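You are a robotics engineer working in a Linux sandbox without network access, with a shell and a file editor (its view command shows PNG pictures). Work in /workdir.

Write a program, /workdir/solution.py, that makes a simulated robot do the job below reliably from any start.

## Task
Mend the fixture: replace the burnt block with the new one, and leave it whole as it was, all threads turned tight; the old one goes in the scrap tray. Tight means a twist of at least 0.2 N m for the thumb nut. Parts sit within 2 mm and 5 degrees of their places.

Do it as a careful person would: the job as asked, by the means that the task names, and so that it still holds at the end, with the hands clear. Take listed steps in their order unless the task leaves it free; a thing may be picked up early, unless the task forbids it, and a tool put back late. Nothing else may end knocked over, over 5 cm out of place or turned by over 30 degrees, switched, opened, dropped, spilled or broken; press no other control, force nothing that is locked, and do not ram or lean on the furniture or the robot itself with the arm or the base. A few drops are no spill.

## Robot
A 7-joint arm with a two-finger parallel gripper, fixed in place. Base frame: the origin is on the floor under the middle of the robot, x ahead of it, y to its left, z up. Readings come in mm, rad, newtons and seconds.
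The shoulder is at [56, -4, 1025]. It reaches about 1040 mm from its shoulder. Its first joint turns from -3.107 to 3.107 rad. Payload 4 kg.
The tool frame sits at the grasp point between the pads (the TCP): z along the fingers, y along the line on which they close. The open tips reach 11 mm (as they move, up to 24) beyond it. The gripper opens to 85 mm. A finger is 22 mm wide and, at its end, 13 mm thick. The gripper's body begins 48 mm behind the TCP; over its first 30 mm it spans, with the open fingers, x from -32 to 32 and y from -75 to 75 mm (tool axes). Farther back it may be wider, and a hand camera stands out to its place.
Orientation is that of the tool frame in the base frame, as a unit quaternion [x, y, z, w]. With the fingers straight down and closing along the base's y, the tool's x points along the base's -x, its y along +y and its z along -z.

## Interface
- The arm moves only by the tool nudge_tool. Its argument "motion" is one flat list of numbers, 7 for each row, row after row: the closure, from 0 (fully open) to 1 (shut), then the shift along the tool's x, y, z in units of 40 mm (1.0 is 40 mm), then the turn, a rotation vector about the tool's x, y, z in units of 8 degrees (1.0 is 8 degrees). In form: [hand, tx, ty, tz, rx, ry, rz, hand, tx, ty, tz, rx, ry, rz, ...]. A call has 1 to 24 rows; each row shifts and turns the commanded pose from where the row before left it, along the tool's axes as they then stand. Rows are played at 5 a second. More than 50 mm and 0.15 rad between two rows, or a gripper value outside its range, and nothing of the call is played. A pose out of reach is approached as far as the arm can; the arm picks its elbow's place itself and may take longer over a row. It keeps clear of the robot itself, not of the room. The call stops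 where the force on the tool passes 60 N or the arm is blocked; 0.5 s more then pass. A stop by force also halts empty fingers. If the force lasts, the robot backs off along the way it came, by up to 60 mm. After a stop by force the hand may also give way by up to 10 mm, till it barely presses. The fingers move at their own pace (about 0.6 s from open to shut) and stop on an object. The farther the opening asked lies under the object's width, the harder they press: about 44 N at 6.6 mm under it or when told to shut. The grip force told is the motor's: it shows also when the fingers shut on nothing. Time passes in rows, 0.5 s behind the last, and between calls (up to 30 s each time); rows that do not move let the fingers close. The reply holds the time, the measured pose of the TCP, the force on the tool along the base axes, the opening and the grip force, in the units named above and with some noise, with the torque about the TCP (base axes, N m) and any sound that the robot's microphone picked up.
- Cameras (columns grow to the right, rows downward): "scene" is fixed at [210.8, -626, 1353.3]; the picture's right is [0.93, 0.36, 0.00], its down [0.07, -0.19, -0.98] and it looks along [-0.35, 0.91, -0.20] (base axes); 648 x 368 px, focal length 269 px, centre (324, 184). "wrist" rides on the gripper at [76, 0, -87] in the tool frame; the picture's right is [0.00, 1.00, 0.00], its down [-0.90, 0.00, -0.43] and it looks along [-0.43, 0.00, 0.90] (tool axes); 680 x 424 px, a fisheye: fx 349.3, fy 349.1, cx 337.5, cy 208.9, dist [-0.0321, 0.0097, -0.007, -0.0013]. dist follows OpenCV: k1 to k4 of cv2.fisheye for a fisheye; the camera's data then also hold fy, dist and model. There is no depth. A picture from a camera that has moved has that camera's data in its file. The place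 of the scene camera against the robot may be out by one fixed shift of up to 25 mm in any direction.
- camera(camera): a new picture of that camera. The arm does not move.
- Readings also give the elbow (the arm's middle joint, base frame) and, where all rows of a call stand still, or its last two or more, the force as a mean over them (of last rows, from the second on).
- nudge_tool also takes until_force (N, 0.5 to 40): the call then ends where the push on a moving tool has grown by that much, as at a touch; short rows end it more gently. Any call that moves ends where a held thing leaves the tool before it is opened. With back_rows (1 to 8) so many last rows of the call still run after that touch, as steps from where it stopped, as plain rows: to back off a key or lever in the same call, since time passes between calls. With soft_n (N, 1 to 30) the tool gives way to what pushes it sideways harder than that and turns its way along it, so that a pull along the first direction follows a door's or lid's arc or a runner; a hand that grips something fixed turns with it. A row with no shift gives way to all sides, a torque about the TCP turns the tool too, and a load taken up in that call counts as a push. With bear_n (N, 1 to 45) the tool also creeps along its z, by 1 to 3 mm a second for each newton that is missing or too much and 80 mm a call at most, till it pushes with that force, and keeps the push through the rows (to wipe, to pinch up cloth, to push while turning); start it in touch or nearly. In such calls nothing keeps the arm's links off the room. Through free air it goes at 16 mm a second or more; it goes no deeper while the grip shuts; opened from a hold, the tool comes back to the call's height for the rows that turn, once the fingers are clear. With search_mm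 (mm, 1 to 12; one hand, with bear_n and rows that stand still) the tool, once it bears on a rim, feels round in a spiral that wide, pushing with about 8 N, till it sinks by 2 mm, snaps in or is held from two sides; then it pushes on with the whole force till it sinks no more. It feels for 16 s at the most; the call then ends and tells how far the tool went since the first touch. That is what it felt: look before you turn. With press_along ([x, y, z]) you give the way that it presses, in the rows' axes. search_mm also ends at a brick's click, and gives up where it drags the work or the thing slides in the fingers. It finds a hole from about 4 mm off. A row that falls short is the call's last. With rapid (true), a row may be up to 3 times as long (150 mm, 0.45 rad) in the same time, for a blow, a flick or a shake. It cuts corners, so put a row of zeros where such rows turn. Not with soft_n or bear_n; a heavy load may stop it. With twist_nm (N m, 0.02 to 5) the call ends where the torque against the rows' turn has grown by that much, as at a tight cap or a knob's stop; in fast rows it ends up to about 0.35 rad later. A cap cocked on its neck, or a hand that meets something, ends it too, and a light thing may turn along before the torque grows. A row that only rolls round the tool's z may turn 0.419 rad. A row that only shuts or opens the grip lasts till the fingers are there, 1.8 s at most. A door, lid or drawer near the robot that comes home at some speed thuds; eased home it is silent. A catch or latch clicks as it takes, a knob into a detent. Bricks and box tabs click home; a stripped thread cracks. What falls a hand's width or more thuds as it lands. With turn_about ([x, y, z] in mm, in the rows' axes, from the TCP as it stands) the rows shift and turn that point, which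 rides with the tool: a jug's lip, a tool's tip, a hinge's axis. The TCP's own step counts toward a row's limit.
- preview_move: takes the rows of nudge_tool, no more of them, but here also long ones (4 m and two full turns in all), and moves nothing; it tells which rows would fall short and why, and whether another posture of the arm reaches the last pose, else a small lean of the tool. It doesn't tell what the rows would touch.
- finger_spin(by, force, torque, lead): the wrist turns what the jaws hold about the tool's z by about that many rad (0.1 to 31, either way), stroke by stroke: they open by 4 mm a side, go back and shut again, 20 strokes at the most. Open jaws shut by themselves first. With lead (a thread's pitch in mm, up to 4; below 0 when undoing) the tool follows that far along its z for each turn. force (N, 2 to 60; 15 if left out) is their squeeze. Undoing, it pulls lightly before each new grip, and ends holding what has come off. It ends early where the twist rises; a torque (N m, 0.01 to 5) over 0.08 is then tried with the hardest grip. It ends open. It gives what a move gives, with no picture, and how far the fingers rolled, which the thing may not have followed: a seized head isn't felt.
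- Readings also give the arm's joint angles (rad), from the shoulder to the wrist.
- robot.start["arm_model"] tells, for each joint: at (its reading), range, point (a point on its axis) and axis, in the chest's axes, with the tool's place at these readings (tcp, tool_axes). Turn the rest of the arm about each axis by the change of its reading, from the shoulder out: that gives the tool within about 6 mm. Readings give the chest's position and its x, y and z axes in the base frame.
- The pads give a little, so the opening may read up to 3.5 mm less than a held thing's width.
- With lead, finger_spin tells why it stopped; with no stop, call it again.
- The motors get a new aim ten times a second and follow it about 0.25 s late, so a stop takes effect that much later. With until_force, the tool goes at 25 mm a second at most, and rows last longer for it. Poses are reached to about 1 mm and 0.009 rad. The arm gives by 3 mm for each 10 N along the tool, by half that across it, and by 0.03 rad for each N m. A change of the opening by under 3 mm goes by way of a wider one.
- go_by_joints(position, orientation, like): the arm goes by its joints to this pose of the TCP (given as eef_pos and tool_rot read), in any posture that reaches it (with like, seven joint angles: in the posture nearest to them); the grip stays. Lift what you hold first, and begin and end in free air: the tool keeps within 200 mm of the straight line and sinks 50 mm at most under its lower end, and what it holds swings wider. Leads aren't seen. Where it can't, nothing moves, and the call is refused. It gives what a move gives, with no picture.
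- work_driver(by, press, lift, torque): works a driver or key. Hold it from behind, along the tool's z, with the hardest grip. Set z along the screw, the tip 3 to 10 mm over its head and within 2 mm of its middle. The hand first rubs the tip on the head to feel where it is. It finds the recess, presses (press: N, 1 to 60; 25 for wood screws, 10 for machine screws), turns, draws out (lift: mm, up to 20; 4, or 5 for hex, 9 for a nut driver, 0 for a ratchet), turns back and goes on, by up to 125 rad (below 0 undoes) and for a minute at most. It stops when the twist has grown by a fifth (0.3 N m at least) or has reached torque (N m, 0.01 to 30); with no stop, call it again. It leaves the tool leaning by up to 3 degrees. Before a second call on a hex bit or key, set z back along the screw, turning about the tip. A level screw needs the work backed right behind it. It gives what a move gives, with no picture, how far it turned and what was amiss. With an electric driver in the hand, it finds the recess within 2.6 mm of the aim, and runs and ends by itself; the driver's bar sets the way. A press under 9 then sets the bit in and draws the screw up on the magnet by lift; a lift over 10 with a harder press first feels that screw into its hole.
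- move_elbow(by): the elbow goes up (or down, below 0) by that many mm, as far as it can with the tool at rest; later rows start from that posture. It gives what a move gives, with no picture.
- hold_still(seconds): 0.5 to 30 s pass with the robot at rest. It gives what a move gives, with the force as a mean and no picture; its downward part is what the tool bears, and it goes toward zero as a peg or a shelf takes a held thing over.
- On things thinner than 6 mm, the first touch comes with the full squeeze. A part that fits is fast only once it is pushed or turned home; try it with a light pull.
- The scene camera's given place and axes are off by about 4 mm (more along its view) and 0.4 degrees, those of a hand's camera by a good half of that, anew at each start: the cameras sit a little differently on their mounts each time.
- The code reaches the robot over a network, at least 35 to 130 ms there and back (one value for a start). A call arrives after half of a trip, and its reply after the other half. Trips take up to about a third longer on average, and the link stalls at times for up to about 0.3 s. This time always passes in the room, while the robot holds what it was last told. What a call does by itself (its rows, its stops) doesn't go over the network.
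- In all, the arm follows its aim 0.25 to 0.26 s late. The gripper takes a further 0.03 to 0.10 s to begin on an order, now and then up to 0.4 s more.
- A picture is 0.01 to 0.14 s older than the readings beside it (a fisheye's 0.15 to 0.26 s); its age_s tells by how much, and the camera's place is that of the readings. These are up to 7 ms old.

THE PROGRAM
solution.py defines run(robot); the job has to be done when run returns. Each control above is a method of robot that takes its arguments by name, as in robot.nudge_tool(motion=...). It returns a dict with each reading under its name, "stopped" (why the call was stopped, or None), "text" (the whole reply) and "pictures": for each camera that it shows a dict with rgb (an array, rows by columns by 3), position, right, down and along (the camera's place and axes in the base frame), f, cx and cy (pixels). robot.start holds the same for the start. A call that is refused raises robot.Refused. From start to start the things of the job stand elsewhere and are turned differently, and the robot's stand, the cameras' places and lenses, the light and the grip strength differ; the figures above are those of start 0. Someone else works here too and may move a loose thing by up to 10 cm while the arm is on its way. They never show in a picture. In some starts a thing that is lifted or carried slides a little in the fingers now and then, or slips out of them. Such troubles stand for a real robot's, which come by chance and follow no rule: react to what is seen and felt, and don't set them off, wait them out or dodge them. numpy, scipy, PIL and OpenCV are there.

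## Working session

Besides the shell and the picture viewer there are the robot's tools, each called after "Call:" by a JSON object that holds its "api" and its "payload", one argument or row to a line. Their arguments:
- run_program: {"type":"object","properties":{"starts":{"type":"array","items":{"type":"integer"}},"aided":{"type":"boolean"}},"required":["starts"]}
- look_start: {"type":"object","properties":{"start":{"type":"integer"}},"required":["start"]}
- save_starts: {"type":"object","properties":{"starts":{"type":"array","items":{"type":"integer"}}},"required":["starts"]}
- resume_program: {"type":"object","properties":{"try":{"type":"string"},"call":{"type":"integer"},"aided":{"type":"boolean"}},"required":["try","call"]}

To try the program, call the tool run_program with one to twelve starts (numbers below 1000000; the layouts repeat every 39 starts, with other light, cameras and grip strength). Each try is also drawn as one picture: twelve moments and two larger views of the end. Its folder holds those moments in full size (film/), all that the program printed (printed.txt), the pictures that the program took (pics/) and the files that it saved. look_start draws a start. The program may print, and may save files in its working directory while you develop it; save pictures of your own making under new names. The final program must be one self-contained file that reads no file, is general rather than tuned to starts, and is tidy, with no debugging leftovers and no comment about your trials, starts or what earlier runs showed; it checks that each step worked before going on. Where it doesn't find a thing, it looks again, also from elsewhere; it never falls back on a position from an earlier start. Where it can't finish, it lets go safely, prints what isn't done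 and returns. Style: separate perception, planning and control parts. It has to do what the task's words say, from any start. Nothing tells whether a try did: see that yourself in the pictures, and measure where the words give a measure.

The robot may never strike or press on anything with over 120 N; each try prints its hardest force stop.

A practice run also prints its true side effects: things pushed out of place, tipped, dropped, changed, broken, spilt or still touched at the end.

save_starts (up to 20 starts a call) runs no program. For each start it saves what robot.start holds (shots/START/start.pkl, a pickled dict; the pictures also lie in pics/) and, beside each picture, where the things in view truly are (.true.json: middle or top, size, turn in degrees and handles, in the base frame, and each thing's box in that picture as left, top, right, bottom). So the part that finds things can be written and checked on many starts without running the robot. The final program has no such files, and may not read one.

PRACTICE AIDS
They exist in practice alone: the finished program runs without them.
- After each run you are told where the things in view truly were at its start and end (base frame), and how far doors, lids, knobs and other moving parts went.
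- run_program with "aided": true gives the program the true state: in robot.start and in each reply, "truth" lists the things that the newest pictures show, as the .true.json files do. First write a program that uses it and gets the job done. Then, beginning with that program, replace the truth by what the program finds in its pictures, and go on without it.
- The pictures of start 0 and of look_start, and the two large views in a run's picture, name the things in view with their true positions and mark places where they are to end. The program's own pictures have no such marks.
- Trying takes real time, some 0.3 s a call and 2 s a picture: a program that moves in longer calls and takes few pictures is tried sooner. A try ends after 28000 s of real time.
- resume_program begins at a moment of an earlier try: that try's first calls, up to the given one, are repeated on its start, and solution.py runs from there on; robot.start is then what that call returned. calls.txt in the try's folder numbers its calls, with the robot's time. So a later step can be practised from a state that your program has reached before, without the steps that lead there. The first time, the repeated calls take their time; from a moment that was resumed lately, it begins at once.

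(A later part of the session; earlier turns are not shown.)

```bash
cd /workdir && cat src/30_perception.py src/35_parts.py
```

```text
# ----------------------------------------------------------------------------------------------
# Perception
# ----------------------------------------------------------------------------------------------

MOUNT_DOUBT = np.array([3.0, 3.0, 4.0, 0.005, 0.005, 0.005])
EDGE_CONTRAST = 7.0
WARM_GREY = np.array([1.0, 0.955, 0.895])


def white_balance(rgb):
    """Gains for red, green and blue that undo the colour cast, judged by the room's warm grey floor and walls."""
    pixels = rgb[::4, ::4].reshape(-1, 3)
    tints = np.log(pixels[(pixels.max(1) > 30) & (pixels.max(1) < 245)] / WARM_GREY + 1)
    tints -= tints.mean(1, keepdims=True)
    cast = np.zeros(3)
    for _ in range(4):
        cast = np.median(tints[np.argsort(np.linalg.norm(tints - cast, axis=1))[:len(tints) // 2]], axis=0)
    return np.exp(cast.max() - cast).astype(np.float32)


class View:
    """One picture of the fisheye hand camera, with the places of the camera and the tool."""

    def __init__(self, picture, tool, gap, mount_error, gains):
        self.rgb = picture["rgb"].astype(np.float32)
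        balanced = np.minimum(self.rgb * gains / 255, 1)
        self.hsv = cv2.cvtColor(cv2.GaussianBlur(balanced, (0, 0), 0.7), cv2.COLOR_RGB2HSV)
        axes = np.column_stack([picture["right"], picture["down"], picture["along"]])
        self.stated = pose(picture["position"], rotvec(axes))
        self.camera = self.stated @ mount_error
        self.focal = np.array([picture["f"], picture["fy"]])
        self.centre = np.array([picture["cx"], picture["cy"]])
        self.lens = np.r_[np.asarray(picture["dist"])[::-1], 1.0]
        self.tool, self.hand = tool, hand_shape(gap)

    def pixels(self, local):
        """Pixels of points given in the camera's frame."""
        radius = np.hypot(local[..., 0], local[..., 1])
        angle = np.minimum(np.arctan2(radius, local[..., 2]), 1.3)
        scale = angle * np.polyval(self.lens, angle ** 2) / np.maximum(radius, 1e-9)
        return local[..., :2] * scale[..., None] * self.focal + self.centre

    def project(self, points):
        return self.pixels(apply(inverse(self.camera), points))

    def ray(self, pixels):
        offset = (np.asarray(pixels) - self.centre) / self.focal
        angle = bent = np.minimum(np.linalg.norm(offset, axis=-1, keepdims=True), 1.2)
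        for _ in range(8):
            angle = bent / np.polyval(self.lens, angle ** 2)
        return np.concatenate([unit(offset) * np.sin(angle), np.cos(angle)], axis=-1) @ self.camera[:3, :3].T

    def inside(self, pixels):
        size = np.array(self.rgb.shape[1::-1])
        in_lens = np.linalg.norm((pixels - self.centre) / self.focal, axis=-1) < 0.97
        return in_lens & np.all((pixels > 4) & (pixels < size - 5), axis=-1)

    def sees(self, points, things=()):
        """Which points are in the picture and behind neither the hand nor one of the things."""
        seen = self.inside(self.project(points))
        for shape, place in [(self.hand, self.tool), *things]:
            local = inverse(place)
            seen &= ~shape.hides(apply(local, self.camera[:3, 3]), apply(local, points))
        return seen

    def mask(self, colour):
        (hue0, hue1), (sat0, sat1), (val0, val1) = colour
        hue, sat, val = cv2.split(self.hsv)
        hit = (hue - hue0) % 360 <= hue1 - hue0
        hit &= (sat >= sat0) & (sat <= sat1) & (val >= val0) & (val <= val1 + 0.01)
        return hit.astype(np.float32)

    def share(self, colour, points, things=()):
        """The share of the points in sight that show the colour; 0 if hardly any is in sight."""
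        seen = self.sees(points, things)
        if seen.mean() < 0.2:
            return 0.0
        return float(sample(self.mask(colour), self.project(points[seen])[None]).mean())


def sample(image, pixels, smooth=cv2.INTER_LINEAR):
    return cv2.remap(image, pixels.astype(np.float32), None, smooth)


def edges_in_sight(view, shape, place, others):
    eye = apply(inverse(place), view.camera[:3, 3])
    facing = ((eye - shape.points) * shape.facing).sum(1) >= 0
    return facing & view.sees(apply(place, shape.points), [(shape, place), *others])


def edge_normals(view, in_camera, points, tangents):
    pixels = view.pixels(apply(in_camera, points))
    along = unit(view.pixels(apply(in_camera, points + 0.1 * tangents)) - pixels)
    return pixels, along[:, ::-1] * [1, -1]


def nearest_edges(view, pixels, normals, reach):
    """For each pixel, the offset along its normal to the clearest edge near it, and its contrast."""
    steps = np.arange(-reach - 1.5, reach + 1.6, 0.5)
    lines = pixels[:, None] + steps[:, None] * normals[:, None]
    beside = 0.7 * normals[:, None, ::-1] * [1, -1]
    profile = sum(sample(view.rgb, lines + k * beside, cv2.INTER_CUBIC) for k in (-1, 0, 1)) / 3
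    slope = np.linalg.norm(profile[:, 2:] - profile[:, :-2], axis=2)
    before, here, after, steps = slope[:, :-2], slope[:, 1:-1], slope[:, 2:], steps[2:-2]
    peaks = np.where((here >= before) & (here >= after), here, 0)
    best = np.arange(len(pixels)), (peaks * np.exp(-(steps / reach) ** 2)).argmax(1)
    bend = np.minimum(before[best] - 2 * here[best] + after[best], -1e-6)
    return steps[best[1]] + np.clip(0.25 * (before[best] - after[best]) / bend, -0.5, 0.5), peaks[best]


def match_edges(view, shape, in_camera, reach, others):
    """The shape's edge points in sight, where the picture shows them, and how clearly."""
    seen = edges_in_sight(view, shape, view.camera @ in_camera, others)
    if not seen.any():
        return np.zeros((0, 3)), np.zeros((0, 2)), np.zeros((0, 2)), np.zeros(0)
    pixels, normals = edge_normals(view, in_camera, shape.points[seen], shape.tangents[seen])
    offsets, contrast = nearest_edges(view, pixels, normals, reach)
    weights = np.clip(contrast / EDGE_CONTRAST - 1, 0, 1)
    return shape.points[seen], pixels + offsets[:, None] * normals, normals, weights


def fit_edges(views, shape, in_camera, doubt, reaches, others=()):
    """Least squares over unknowns x, expected 0 +- doubt, that lay a shape's edges on the views'.

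    in_camera(x, view) is the shape's pose in that camera. Returns x and the share of the edge
    points in sight that ended on an edge of the picture.
    """
    def misses(x):
        return np.concatenate([((view.pixels(apply(in_camera(x, view), points)) - found) * normals).sum(1)
                               for view, (points, found, normals, _) in zip(views, matches)])

    x = np.zeros(len(doubt))
    for reach in reaches:
        matches = [match_edges(view, shape, in_camera(x, view), reach, others) for view in views]
        clear = np.concatenate([match[3] for match in matches])
        if len(clear) < 20:
            return x, 0.0
        miss = misses(x)
        slopes = np.column_stack([(misses(x + 1e-3 * step) - miss) / 1e-3 for step in np.diag(doubt)])
        for _ in range(4):
            weighted = slopes.T * (clear / (1 + (miss / (0.25 * reach)) ** 2))
            step = -np.linalg.solve(weighted @ slopes + np.eye(len(x)), weighted @ miss + x / doubt)
            x, miss = x + step * doubt, miss + slopes @ step
    return x, float(np.mean(clear * (np.abs(miss) < 1.0)))


def nudged(place, x):
    """A pose shifted by x[:3] and turned by x[3:] about its origin, along the outer frame's axes."""
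    return pose(place[:3, 3] + x[:3], pose(turn=x[3:])[:3, :3] @ place[:3, :3])


def fit_pose(views, shape, guess, doubt, others=(), reaches=(5, 3, 2, 2)):
    """The pose near the guess that suits the views best, and the share of edges that agree."""
    x, support = fit_edges(views, shape, lambda x, view: inverse(view.camera) @ nudged(guess, x),
                           np.array(doubt, float), reaches, others)
    return nudged(guess, x), support


def find_fixture(view):
    """Poses at which the view shows two red nuts, the copper ring or blue deck, and the edges; best first."""
    count, _, stats, centres = cv2.connectedComponentsWithStats(view.mask(RED).astype(np.uint8))
    largest = sorted(range(1, count), key=lambda i: -stats[i, cv2.CC_STAT_AREA])[:12]
    rays = [view.ray(centres[i]) for i in largest if stats[i, cv2.CC_STAT_AREA] > 40]
    drops = [ray / -ray[2] for ray in rays if ray[2] < -0.3]
    ring, deck = circle(RING, 15, 16)[0], circle(RING, 34, 16)[0]
    found = []
    for left in drops:
        for right in drops:
            depth = 2 * STUD_X / max(np.linalg.norm(right - left), 1e-6)
            if not 80 < depth < 900:
                continue
            middle = view.camera[:3, 3] + depth * (left + right) / 2 - (NUT_Z + 12) * UP
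            guess = level(*middle, heading(right - left))
            if max(view.share(COPPER, apply(guess, ring)), view.share(BLUE, apply(guess, deck))) > 0.5:
                found.append(fit_pose([view], FIXTURE, guess, (8, 8, 20, 1e-4, 1e-4, 0.1), (), (6, 4, 3, 2, 2)))
    return [place for place, support in sorted(found, key=lambda f: -f[1]) if support > 0.5]


def calibrate(views, guess):
    """The fixture's pose and the error of the camera's stated place, from views all round it."""
    def fixture(x):
        return nudged(guess, np.r_[x[:3], 0, 0, x[3]])

    def in_camera(x, view):
        return inverse(view.stated @ pose(x[4:7], x[7:])) @ fixture(x)

    doubt = np.r_[10, 10, 10, 0.05, MOUNT_DOUBT]
    x, support = fit_edges(views, FIXTURE, in_camera, doubt, (14, 12, 9, 7, 5, 3, 2, 2))
    return fixture(x), pose(x[4:7], x[7:]), support


def outline_kernel(outline, yaw, scale):
    """A filter that rewards colour inside a turned rectangle and punishes it in a band round it."""
    half, band = np.array(outline) / 2, 9.0
    reach = int(np.linalg.norm(half + band) / scale) + 1
    x, y = np.meshgrid(*[np.arange(-reach, reach + 1) * scale] * 2)
    beyond = np.maximum(np.abs(x * np.cos(yaw) + y * np.sin(yaw)) - half[0],
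                        np.abs(y * np.cos(yaw) - x * np.sin(yaw)) - half[1])
    inner, outer = beyond < 0, (beyond > 3) & (beyond < band)
    return (inner / inner.sum() - 0.7 * outer / outer.sum()).astype(np.float32)


def colour_patches(views, masks, kind, floor, middle, radius):
    """Level poses on the floor, near the middle, where the views' masks have a patch of the kind's outline."""
    scale = 3.0 if kind is TRAY else 1.5
    steps = np.arange(-radius, radius + 1, scale)
    x, y = np.meshgrid(middle[0] + steps, middle[1] + steps)
    top_view = np.zeros(x.shape, np.float32)
    for view, mask in zip(views, masks):
        pixels = view.project(np.dstack([x, y, np.full_like(x, floor + kind.seen_at)]))
        top_view += sample(mask, pixels) * view.inside(pixels) / len(views)
    yaws = np.arange(0, max(kind.symmetry, 0.01), 7.5 * DEG)
    scores = np.array([cv2.filter2D(top_view, -1, outline_kernel(kind.outline, yaw, scale),
                                    borderType=cv2.BORDER_CONSTANT) for yaw in yaws])
    best, found = scores.max(0), []
    while best.max() > 0.35 and len(found) < 4:
        at = np.unravel_index(best.argmax(), best.shape)
        found.append(level(x[at], y[at], floor, yaws[scores[:, at[0], at[1]].argmax()]))
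        best[np.hypot(x - x[at], y - y[at]) < 0.8 * min(kind.outline)] = 0
    return found


def find_tray(view, floor, middle, radius, things):
    """The tray's pose: a yellow patch of its size that is yellow all along the inside of its rim."""
    inner = np.vstack([edge[0] for edge in rectangle(-48, 48, -62, 62, TRAY_RIM, 8)])
    patches = colour_patches([view], [view.mask(YELLOW)], TRAY, floor, middle, radius)
    return next((patch for patch in patches if view.share(YELLOW, apply(patch, inner), things) > 0.85), None)


def filled_area(view, tray):
    """How many square mm of the tray's floor a dark thing covers."""
    points = np.array([(x, y, TRAY_FLOOR + 8) for x in range(-50, 51, 2) for y in range(-64, 65, 2)])
    points = apply(tray, points)
    return 4 * view.sees(points).sum() * (1 - view.share(YELLOW, points))


def fit_resting(views, kind, guess, others=()):
    """The best pose near a guess that keeps its height and slope, and its edge support."""
    doubt = (4, 4, 0.3, 0.003, 0.003, 0.1 if kind.symmetry else 1e-4)
    starts = [(0, 0), (2.5, 0), (-2.5, 0), (0, 2.5), (0, -2.5)]
    fits = [fit_pose(views, kind.shape, shifted(guess, (x, y, 0)), doubt, others) for x, y in starts]
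    return max(fits, key=lambda fit: fit[1])


def ground_points(view, height):
    """Where the ray of every fourth pixel meets a level plane, as rows by columns by 3."""
    rows, columns = view.rgb.shape[:2]
    rays, eye = view.ray(np.dstack(np.meshgrid(np.arange(2, columns, 4), np.arange(2, rows, 4)))), view.camera[:3, 3]
    return eye + rays * (height - eye[2]) / np.minimum(rays[..., 2:], -0.1)


def beyond_bench(view, bench):
    """A mask of what is seen outside the outline of the bench's mat."""
    points = ground_points(view, bench)[..., :2]
    mat = cv2.erode(view.mask(TEAL), np.ones((7, 7)))[2::4, 2::4] > 0
    if mat.sum() < 200:
        return np.zeros(view.rgb.shape[:2], bool)
    sides = ConvexHull(points[mat]).equations
    return cv2.resize((points @ sides[:, :2].T + sides[:, 2]).max(2), view.rgb.shape[1::-1]) > 5


def likeness(view, kind, fixture):
    """A mask of the kind's colour, lit or shaded; a half where it may be the ring or the floor, or is too dark."""
    hue, saturation, (_, brightest) = kind.colour
    lemon = view.mask(LEMON)
    tray = lemon * cv2.dilate(cv2.erode(lemon, np.ones((41, 41))), np.ones((141, 141)))
    mask = view.mask((hue, saturation, (0, brightest))) * (1 - tray)
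    outline = view.project(apply(fixture, circle(RING, 23, 24)[0]))
    on_ring = cv2.fillConvexPoly(np.zeros(mask.shape, np.uint8), np.int32(outline.round()), 1) > 0
    mask[on_ring | beyond_bench(view, fixture[2, 3] - DECK_HEIGHT)] *= 0.5
    return np.where(view.hsv[..., 2] < 0.09, 0.5, mask).astype(np.float32)


def evidence(view, mask, height, others):
    """A picture that is 1 on the mask, -1 off it and 0 where that height is hidden."""
    points = ground_points(view, height)
    seen = view.sees(points.reshape(-1, 3), others).reshape(points.shape[:2])
    return cv2.GaussianBlur((2 * mask - 1) * cv2.resize(seen.astype(np.float32), mask.shape[::-1]), (0, 0), 1.5)


def edge_field(view):
    """For each pixel a vector as long as an edge near it is clear, at twice the angle of its normal."""
    across, down = (cv2.Sobel(view.rgb, cv2.CV_32F, k, 1 - k) / 4 for k in (1, 0))
    field = np.dstack([(across ** 2 - down ** 2).sum(2), (2 * across * down).sum(2)])
    strength = (across ** 2 + down ** 2).sum(2, keepdims=True) + (2 * EDGE_CONTRAST) ** 2
    return cv2.GaussianBlur(field / strength, (0, 0), 2.0)


def has_colour(kind, points, normals_up):
    """Which points of a part's skin are sure to show its colour.

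    The plate's steep faces mirror what is round them, and a nut's underside is of brass.
    """
    return ((normals_up > 0.5) | (kind is not PLATE)) & ((points[:, 2] > 2.5) | (kind is not NUT))


def outline_poses(views, masks, kind, near, others):
    """Poses of any slope near a point that suit the views' masks and edges, best first."""
    chance, middle = np.random.default_rng(0), kind.skin.mean(0)
    some, few = chance.choice(len(kind.skin), 250), chance.choice(len(kind.shape.points), 100)
    pictures = [evidence(view, mask, near[2], others) for view, mask in zip(views, masks)]
    fields = [edge_field(view) for view in views]

    def scores(places, turns):
        axes = turns.as_matrix().transpose(0, 2, 1)
        spots, faces = (kind.skin[some] - middle) @ axes + places[:, None], kind.normals[some] @ axes
        edges, ways = (kind.shape.points[few] - middle) @ axes + places[:, None], kind.shape.tangents[few] @ axes
        least, total = np.where(has_colour(kind, kind.skin[some], faces[..., 2]), -1.0, -0.1), 0
        for view, picture, field in zip(views, pictures, fields):
            area = (faces @ unit(view.camera[:3, 3] - places)[:, :, None])[..., 0].clip(0)
            total += (np.maximum(sample(picture, view.project(spots)), least) * area).mean(1)
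            pixels = view.project(edges)
            x, y = np.moveaxis(unit(view.project(edges + ways) - pixels), -1, 0)
            total += (sample(field, pixels) * np.dstack([y * y - x * x, -2 * x * y])).sum(2).mean(1)
        return total

    places = near + chance.normal(0, 8, (4000, 3))
    angles = chance.uniform(-np.pi, np.pi, (4000, 3)) * (1, 0.05 if kind is PLATE else 0.5, 1)
    turns = Rotation.from_euler("xyz", angles)
    kept = np.argsort(-scores(places, turns))[:40]
    for stride in np.geomspace(1, 0.05, 16):
        parents = np.repeat(kept, 24)
        strides = stride * np.tile(np.linspace(0, 1, 24), len(kept))[:, None]
        places = places[parents] + 6 * strides * chance.normal(size=(len(parents), 3))
        swings = strides * chance.normal(size=(len(parents), 3)) * (0.5, *[12 / kind.outline[0]] * 2)
        turns = turns[parents] * Rotation.from_rotvec(swings)
        marks = scores(places, turns)
        kept = marks.reshape(-1, 24).argmax(1) + 24 * np.arange(len(kept))
    return [pose(places[i], turns[i].as_matrix()) @ pose(-middle) for i in kept[np.argsort(-marks[kept])]]


def colour_cover(views, masks, kind, place, others):
    """The share of a part's skin in sight that shows its colour, if the part has this pose."""
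    points = apply(place, kind.skin[has_colour(kind, kind.skin, kind.normals @ place[2, :3])][::5])
    shown = [sample(mask, view.project(points[None]))[0][view.sees(points, [(kind.shape, place), *others])]
             for view, mask in zip(views, masks)]
    return np.concatenate([*shown, np.zeros(20)]).mean()


def find_lying(views, masks, kind, near, others, fixture):
    """The pose of a part that lies near a point in any way at all, and how sure that is, from 0 to 1."""
    found = []
    for start in outline_poses(views, masks, kind, near, others)[:8]:
        place, support = fit_pose(views, kind.shape, start, (2, 2, 2, 0.06, 0.06, 0.06), others)
        sunk = -GROUND.distances(apply(inverse(fixture) @ place, kind.skin)).min()
        cover = colour_cover(views, masks, kind, place, others)
        found.append((place, support * cover * (sunk < 4)))
    place, sureness = max(found, key=lambda fit: fit[1])
    return turned_over(place) if kind is PLATE and tilt(place) > np.pi / 2 else place, sureness


def slid(grip, x):
    """A held part's pose in the tool frame after a shift and a turn about the middle of the grip."""
    middle = pose((0, 0, FINGER_REACH - 6))
    return middle @ nudged(inverse(middle) @ grip, np.array(x, float))


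def fit_held(view, kind, grip, reaches=(4, 3, 2, 2)):
    """The held part's pose in the tool frame, near the given one, and its edge support."""
    doubt = np.array([0.6, 0.5, 3.0, 0.005, 0.02, 0.01])
    x, support = fit_edges([view], kind.shape, lambda x, v: inverse(v.camera) @ v.tool @ slid(grip, x),
                           doubt, reaches)
    return slid(grip, x), support


def find_grip(view, kind, grip):
    """The pose to which a held part has slid or swung between the pads."""
    def best(starts):
        return max((fit_held(view, kind, start) for start in starts), key=lambda fit: fit[1])

    found = best(slid(grip, (0, 0, z, 0, 0, 0)) for z in (0, 2, -2, 4, 6, 8))
    if found[1] > 0.7:
        return found[0]
    starts = [slid(grip, (x, 0, z, 0, swing * DEG, 0))
              for x in range(-8, 9, 2) for z in (-3, 0, 3, 6, 9, 12) for swing in range(-30, 31, 6)]
    starts.sort(key=lambda start: -fit_held(view, kind, start, (3,))[1])
    wider = best(starts[:8])
    return wider[0] if wider[1] > found[1] + 0.12 else found[0]
```

```bash
cd /workdir && cat src/40_planning.py src/50_control.py
```

```text
# ----------------------------------------------------------------------------------------------
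# Planning
# ----------------------------------------------------------------------------------------------

SWEEP = 135 * DEG
BEARING_LIMIT = 150 * DEG
AZIMUTH_RANGE = (-140 * DEG, 90 * DEG)
LEAN_RANGE, ROLL_LIMIT = (-25 * DEG, 50 * DEG), 25 * DEG


def tool_down(place, camera_heading, lean=0.0):
    """The tool pointing down, its camera on the side given; with lean the fingers swing that way."""
    return level(*place, camera_heading) @ pose(turn=(np.pi, 0, 0)) @ pose(turn=(0, lean, 0))


def slanted(place, camera_heading, lean, roll):
    """The tool leaned and also rolled, so that one finger comes lower than the other."""
    return tool_down(place, camera_heading) @ pose(turn=(roll, 0, 0)) @ pose(turn=(0, lean, 0))


SLANTS = np.array([slanted((0, 0, 0), 0, lean, roll) for lean in np.linspace(*LEAN_RANGE, 16)
                   for roll in np.linspace(-ROLL_LIMIT, ROLL_LIMIT, 11)])


class Reach:
    """Which poses the arm can take, judged from its model."""

    def __init__(self, start):
        model = start["arm_model"]
        joints = np.array(model["point"])
        self.shoulder = np.array(start["chest position"]) + [*joints[0, :2], joints[1, 2]]
        self.length = np.linalg.norm(joints[3] - joints[1]) + np.linalg.norm(joints[5] - joints[3]) - 8
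        self.hand = np.linalg.norm(joints[5] - model["tcp"])

    def outward(self, place):
        return heading(place - self.shoulder)

    def bearing(self, tool):
        """Where the camera stands, counted from straight outward; the wrist ends near a half turn."""
        return wrap(heading(tool[:3, 0]) - self.outward(tool[:3, 3]))

    def allows(self, tool):
        return np.linalg.norm(apply(tool, (0, 0, -self.hand)) - self.shoulder) <= self.length

    def is_easy(self, tool):
        """Whether a slanted pose is well within what the wrist and the elbow can do."""
        span = np.linalg.norm(apply(tool, (0, 0, -self.hand)) - self.shoulder)
        pointing = tool[:2, 2] @ unit((tool[:3, 3] - self.shoulder)[:2])
        return 330 < span < self.length - 5 and pointing > -0.3 and abs(self.bearing(tool)) < SWEEP

    def leaned(self, tool):
        """The pose, leaned toward the robot about the fingertips as far as the reach demands."""
        tips = apply(tool, (0, 0, FINGER_REACH))
        axis = unit(np.cross(tips - self.shoulder, UP))
        for angle in np.arange(0, 45, 0.5) * DEG:
            turned = pose(tips, axis * angle) @ shifted(tool, -tips)
            if self.allows(turned):
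                break
        return turned


def grasps(kind, place, floor, reach, bearing):
    """The ways to grip a part as (tool pose, width), with the bearing to aim for if it is round."""
    tips = max(place[2, 3] + kind.tips, floor + 1.5)
    point = np.r_[apply(place, (0, 0, max(kind.tips, 0) + 3))[:2], tips + FINGER_REACH]
    if not kind.symmetry:
        ways = [(reach.outward(point) + bearing + k * 15 * DEG, kind.widths[0]) for k in range(-6, 7)]
    else:
        ways = [(heading(place[:3, 0]) + k * np.pi / 2 + half, width)
                for k, width in enumerate(kind.widths) for half in (0, np.pi)]
    tools = [(tool_down(point, way), width) for way, width in ways]
    return [(reach.leaned(tool), width) for tool, width in tools if abs(reach.bearing(tool)) < BEARING_LIMIT]


def outside_of_hand():
    """Points on the outside of the hand's half at y > 0: those that move with the finger, and the others."""
    x, y, back = np.meshgrid(np.linspace(-1, 1, 5), np.linspace(0, 1, 4), np.arange(0, 31, 5))
    outer = (np.abs(x) == 1) | (y % 1 == 0) | (back == 0)
    thickness = FINGER_THICKNESS + 0.12 * back
    finger = np.stack([x * FINGER_WIDTH / 2, y * thickness, FINGER_REACH - back], axis=-1)[outer]
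    links = [(x, y, FINGER_REACH - back) for x in (-17, 0, 17)
             for y, back in ((22, 32), (8, 42), (32, 42), (14, 56), (40, 56))]
    body = [(x, y, z) for x in (-36, 36) for y in range(6, 80, 14) for z in (-46, -62, -80)]
    body += [(106, y, -70) for y in (0, 16, 32)]
    body += [point for z in (-100, -120, -140) for point in circle((0, 0, z), 54, 20)[0][:10]]
    return np.vstack([finger, links]), np.array(body)


FINGER_POINTS, BODY_POINTS = outside_of_hand()


def hand_points(gap):
    """Points on the outside of the hand at this opening, in the tool frame."""
    half = np.vstack([FINGER_POINTS + (0, gap / 2, 0), BODY_POINTS])
    return np.vstack([half, half * (1, -1, 1)])


def finger_room(tool, gap, obstacles):
    """The least distance, up to 10 mm, from the hand at this opening to the obstacles."""
    points = hand_points(gap)
    return min(10, *(shape.distances(apply(inverse(place) @ tool, points)).min() for shape, place in obstacles))


def is_among(tool, others):
    """Whether the fingers would stand about as they do in one of the other tool poses."""
    tips = pose((0, 0, FINGER_REACH))
    changes = [inverse(other @ tips) @ tool @ tips for other in others]
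    return any(np.linalg.norm(change[:3, 3]) < 5 and min(abs(change[1, 1]), change[2, 2]) > 0.98 for change in changes)


Pinch = namedtuple("Pinch", "cost tool opening width gripped_place")


def contact(kind, grip):
    """How the pads meet a part that has this pose in the tool frame.

    Gives the middle and the width of what is between them, how far within their edges they
    touch it, and the angle by which the two touches are askew.
    """
    points = apply(grip, kind.skin)
    insets = np.minimum(FINGER_WIDTH / 2 - np.abs(points[:, 0]), FINGER_REACH - points[:, 2])
    points, insets = points[insets > -1.5], insets[insets > -1.5]
    if len(points) < 50:
        return 0.0, 0.0, -10.0, 0.0
    ends = points[:, 1].min(), points[:, 1].max()
    touches = [np.abs(points[:, 1] - end) < 0.7 for end in ends]
    skew = np.arccos(unit(points[touches[1]].mean(0) - points[touches[0]].mean(0))[1])
    return np.mean(ends), np.ptp(ends), min(insets[touch].max() for touch in touches), skew


def righting(kind, grip, width):
    """The slanted tool that lets a held part go best, and by how much that is then still too steep."""
    ups = SLANTS[:, 2, :3].T
    overhang = (apply(grip, kind.skin[::20]) @ ups).min(0) - (hand_points(width + 9)[::3] @ ups).min(0)
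    steep = np.maximum(np.arccos(np.clip(grip[:3, 2] @ ups, -1, 1)) - kind.settles, 0)
    best = np.argmin(steep + 0.2 * np.arccos(-ups[2].clip(-1, 1)) + 0.1 * np.maximum(overhang - 5, 0))
    return SLANTS[best], steep[best]


def plan_pinch(kind, place, obstacles, reach, failed, spare=8.0):
    """The best Pinch for a part that the usual grip does not suit, or None."""
    def judge(choice):
        spoke, aligned, lean, along, depth = choice
        spoke = np.round(spoke / (np.pi / 2)) * np.pi / 2 if kind.symmetry else spoke
        axis = place[:3, :3] @ (np.cos(spoke), np.sin(spoke), 0)
        roll = np.clip(-np.arcsin(np.clip(axis[2], -1, 1)) * min(aligned, 1), -ROLL_LIMIT, ROLL_LIMIT)
        tool = slanted(middle, heading(axis) + np.pi / 2, lean, roll) @ pose((along, 0, depth - FINGER_REACH))
        centre, width, inset, skew = contact(kind, inverse(tool) @ place)
        tool = tool @ pose((0, centre, 0))
        if inset < -1 or width > 60 or not reach.is_easy(tool) or is_among(tool, failed):
            return 1e3, choice, None
        room = min(finger_room(tool, gap, obstacles) for gap in (width, width + spare))
        lack = max(0.4 - room, 0) + max(1.5 - inset, 0) + max(skew / DEG - 24, 0) / 4
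        cost = 8 * righting(kind, inverse(tool) @ place, width)[1] + 6 * skew + 1.5 * np.arccos(-tool[2, 2])
        cost += 5 * lack + 0.1 * abs(along) - min(inset, 5) - 1.5 * min(room, 2)
        return cost, choice, None if lack else Pinch(cost, tool, width + spare, width, place)

    chance, middle = np.random.default_rng(0), apply(place, kind.skin.mean(0))
    obstacles = [(shape, at) for shape, at in obstacles if shape.distances(apply(inverse(at), [middle])) < 150]
    low = np.array([0, 0, LEAN_RANGE[0], -kind.outline[0] / 2, -8])
    high = np.array([2 * np.pi, 2, LEAN_RANGE[1], kind.outline[0] / 2, 20])
    ways = sorted(map(judge, chance.uniform(low, high, (2000, 5))), key=lambda way: way[0])[:10]
    for stride in np.geomspace(0.12, 0.01, 8):
        broods = [np.clip(chance.normal(way[1], stride * (high - low), (25, 5)), low, high) for way in ways]
        ways = [min([way, *map(judge, brood)], key=lambda way: way[0]) for way, brood in zip(ways, broods)]
    note("pinches", " ".join(f"{w[0]:.1f}{'x' * (w[2] is None)}" for w in ways))
    return cheapest(way[2] for way in ways)


def cheapest(pinches):
    return min(filter(None, pinches), key=lambda pinch: pinch.cost, default=None)


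def plan_upending(place, obstacles, reach, failed):
    """For a steeply leaning plate: a Pinch whose closing stands it on its low edge, or None."""
    side = -np.sign(place[2, 1])
    pivot = apply(place, (0, side * 18, 0))
    stood = level(*pivot, heading(place[:3, 0])) @ pose(turn=(-side * np.pi / 2, 0, 0)) @ pose((0, -side * 18, 0))
    high_corner = apply(place, (0, -side * 18, 0))
    opening = 2 * np.hypot(*(high_corner - pivot)[:2]) + 18
    tools = [tool_down(np.r_[apply(stood, (along, 0, 4))[:2], high_corner[2] - depth + FINGER_REACH],
                       heading(place[:3, 0]) + half)
             for along in sorted(range(-36, 37, 2), key=abs) for depth in (12, 9, 6) for half in (0, np.pi)]
    for tool in tools:
        room = min(finger_room(tool, gap, obstacles) for gap in np.linspace(8, opening, 6))
        if room > 1.5 and reach.is_easy(tool) and not is_among(tool, failed):
            return Pinch(0.0, tool, opening, PLATE.top, stood)
    return None


def plan_plate_pinch(place, obstacles, reach, failed):
    """A Pinch that upends the plate, spans it, or takes a rail with one finger's corner in the window."""
    upending = plan_upending(place, obstacles, reach, failed) if tilt(place) > 42 * DEG else None
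    if upending:
        return upending
    rails = [plan_pinch(RAIL, equal, obstacles + [(BESIDE_RAIL, equal)], reach, failed, 3.5)
             for equal in equal_places(PLATE, place)]
    rails = [rail._replace(gripped_place=place) for rail in rails if rail]
    return cheapest([plan_pinch(PLATE, place, obstacles, reach, failed), *rails])


def plan_lay_out(kind, grip, width, rest, obstacles, reach, bearing):
    """The tool pose that brings a pinched part to a flat place, as upright as may be."""
    tool = righting(kind, grip, width)[0]
    points = apply(tool @ grip, kind.skin)
    tool = shifted(tool, -np.r_[points[:, :2].mean(0), points[:, 2].min()])
    lengthwise = heading((tool @ grip)[:3, 0])
    spots = [rest] if kind is not NEW_BLOCK else [shifted(rest, shift) for shift in circle((0, 0, 0), 15, 6)[0]]
    tools = [spot @ level(0, 0, 0, yaw * DEG - lengthwise) @ tool
             for spot in spots for yaw in range(0, 360, 180 if kind is PLATE else 15)]
    thrift = 4.0 if kind is PLATE else 0.5
    return max(tools, key=lambda way: 30 * reach.is_easy(way) - thrift * abs(reach.bearing(way) - bearing)
               + finger_room(shifted(way, 6 * UP), width + 9, obstacles))


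def squared_up(kind, grip):
    """A part's pose in the tool frame once the pads have brought it to their middle and their planes."""
    across = grip[1, :3] * (np.abs(grip[1, :3]) == np.abs(grip[1, :3]).max() if kind.symmetry else [1, 1, 0])
    turn = np.cross(grip[:3, :3] @ unit(across), (0, 1, 0))
    grip = slid(grip, (0, 0, 0, *turn))
    return shifted(grip, (0, -apply(grip, (0, 0, kind.top / 2))[1], 0))


def equal_places(kind, place):
    """The poses in which a part looks and works as it does in this one."""
    step = kind.symmetry or 10 * DEG
    return [place @ level(0, 0, 0, yaw) for yaw in np.arange(0, 2 * np.pi - 0.01, step)]


# ----------------------------------------------------------------------------------------------
# Control
# ----------------------------------------------------------------------------------------------

FULL_GAP = 85.0
GIVE = np.array([0.15, 0.15, 0.3])


class Unfinished(Exception):
    """The job cannot go on."""


class Stopped(Unfinished):
    """A move ended early or a step did not work out; it may be tried again."""


class Arm:
    """Moves the tool, always starting from its measured pose; load is the width of what it carries."""

    def __init__(self, robot):
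        self.robot, self.reading = robot, robot.start
        self.reach = Reach(robot.start)
        self.closure = 0.0
        self.load = None
        self.mount_error = np.eye(4)
        self.gains = white_balance(robot.start["pictures"]["wrist"]["rgb"])

    @property
    def tool(self):
        return pose(self.reading["eef_pos"], Rotation.from_quat(self.reading["tool_rot"]).as_matrix())

    @property
    def gap(self):
        return self.reading["finger_gap"]

    @property
    def bearing(self):
        last_joint = self.reading["joint angles"][6]
        return last_joint + wrap(self.reach.bearing(self.tool) - last_joint)

    def holds(self, width):
        return abs(self.gap - width) < 4.5 and self.reading["grip_force"] > 5

    def check_load(self):
        if self.load is not None and not self.holds(self.load):
            raise Stopped("the part left the fingers")

    def row(self, shift=(0, 0, 0), turn=(0, 0, 0)):
        return [self.closure, *(np.asarray(shift) / 40), *(np.asarray(turn) / (8 * DEG))]

    def rows_between(self, start, goal, step):
        turn = rotvec(inverse(start) @ goal)
        way = goal[:3, 3] - start[:3, 3]
        count = int(max(np.linalg.norm(way) / step, np.linalg.norm(turn) / 0.14)) + 1
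        axes = [start[:3, :3] @ pose(turn=turn * k / count)[:3, :3] for k in range(count)]
        return [self.row(now.T @ way / count, turn / count) for now in axes]

    def rows_to_roll(self, angle, rise=0.0, step=0.41):
        """Rows that turn the tool anticlockwise, seen from above, while it rises."""
        count = int(abs(angle) / step) + 1
        return [self.row((0, 0, -rise / count), (0, 0, -angle / count))] * count

    def play(self, rows, **options):
        """Plays the rows and tells whether they ran to their end."""
        for first in range(0, len(rows), 24):
            motion = [float(value) for row in rows[first:first + 24] for value in row]
            self.reading = self.robot.nudge_tool(motion=motion, **options)
            self.check_load()
            if self.reading["stopped"] or "out of reach" in self.reading["text"]:
                return False
        return True

    def move(self, goal, step=40.0, **options):
        """A straight move, after a roll the way round that the wrist allows."""
        roll = self.reach.bearing(goal) - self.bearing
        roll = roll if abs(roll) > 0.4 else 0.0
        rows = self.rows_to_roll(roll) if roll else []
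        done = self.play(rows + self.rows_between(self.tool @ level(0, 0, 0, -roll), goal, step), **options)
        return done or (not options and "robot's body" in self.reading["text"] and self.swing_to(goal))

    def swing_to(self, goal):
        """Goes to the goal by the joints, which also takes a raised elbow past the robot's own mast."""
        try:
            self.reading = self.robot.go_by_joints(position=goal[:3, 3].tolist(), like=self.reading["joint angles"],
                                                   orientation=Rotation.from_matrix(goal[:3, :3]).as_quat().tolist())
        except self.robot.Refused:
            return False
        self.check_load()
        return not self.reading["stopped"]

    def travel(self, goal, clear_height, step=40.0):
        """Goes to the goal by way of a height at which nothing is in the way."""
        now = self.tool
        if apart(now, goal) > 6 or np.linalg.norm(rotvec(inverse(now) @ goal)) > 0.1:
            if now[2, 3] < clear_height - 2:
                self.move(self.reach.leaned(shifted(now, (clear_height - now[2, 3]) * UP)), step)
            if goal[2, 3] < clear_height - 2:
                self.arrive(self.reach.leaned(shifted(goal, (clear_height - goal[2, 3]) * UP)), step)
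        self.arrive(goal, step)

    def arrive(self, goal, step):
        if not self.move(goal, step):
            raise Stopped(self.reading["stopped"] or "the aim is out of reach")
        for _ in range(3):
            if np.linalg.norm(self.tool[:3, 3] - goal[:3, 3]) < 8:
                return
            self.pause()
        raise Stopped("the arm fell short of its aim")

    def trim(self, goal, tolerance, tries=8):
        """Takes out what is left of a move's error, in steps smaller than that error."""
        for _ in range(tries):
            error = inverse(self.tool) @ goal
            shift, turn = error[:3, 3], rotvec(error)
            there = np.hypot(*shift[:2]) < tolerance and abs(shift[2]) < 1 and np.linalg.norm(turn) < 0.008
            if there or np.linalg.norm(self.reading["wrist_force"]) > 6:
                return
            self.play([self.row(0.7 * shift, 0.7 * turn), self.row()])

    def go_vertically(self, rise, force, step):
        """Moves up or down till the force is felt; tells whether the whole way was free."""
        now = self.tool
        return self.play(self.rows_between(now, shifted(now, rise * UP), step), until_force=force)

    def feel_for_hole(self):
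        down = self.tool[:3, :3].T @ -UP
        self.play([self.row()] * 2, bear_n=8.0, search_mm=4.0, press_along=[float(x) for x in down])
        self.ease()

    def ease(self):
        """Gives way to what is left of a load on the tool."""
        for _ in range(3):
            force = self.tool[:3, :3].T @ self.reading["wrist_force"]
            if np.linalg.norm(force) > 4:
                self.play([self.row(0.8 * GIVE * force), self.row()])

    def ask_gap(self, gap):
        """Sets the opening that the next rows ask for."""
        self.closure = float(np.clip(1 - gap / FULL_GAP, 0, 1))

    def set_gap(self, gap):
        self.ask_gap(gap)
        self.play([self.row()])

    def shut_gently(self):
        """Shuts the fingers step by step till they hold something."""
        while self.closure < 1 and self.reading["grip_force"] < 25:
            self.set_gap(FULL_GAP * (1 - self.closure) - 6)

    def pause(self):
        self.reading = self.robot.hold_still(seconds=0.5)

    def look(self):
        """A view from the hand camera, taken once the joints have come to rest."""
        for _ in range(6):
            before = np.array(self.reading["joint angles"])
            self.pause()
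            self.check_load()
            if np.abs(self.reading["joint angles"] - before).max() < 0.0025:
                break
        picture = self.robot.camera(camera="wrist")["pictures"]["wrist"]
        return View(picture, self.tool, self.gap, self.mount_error, self.gains)
```

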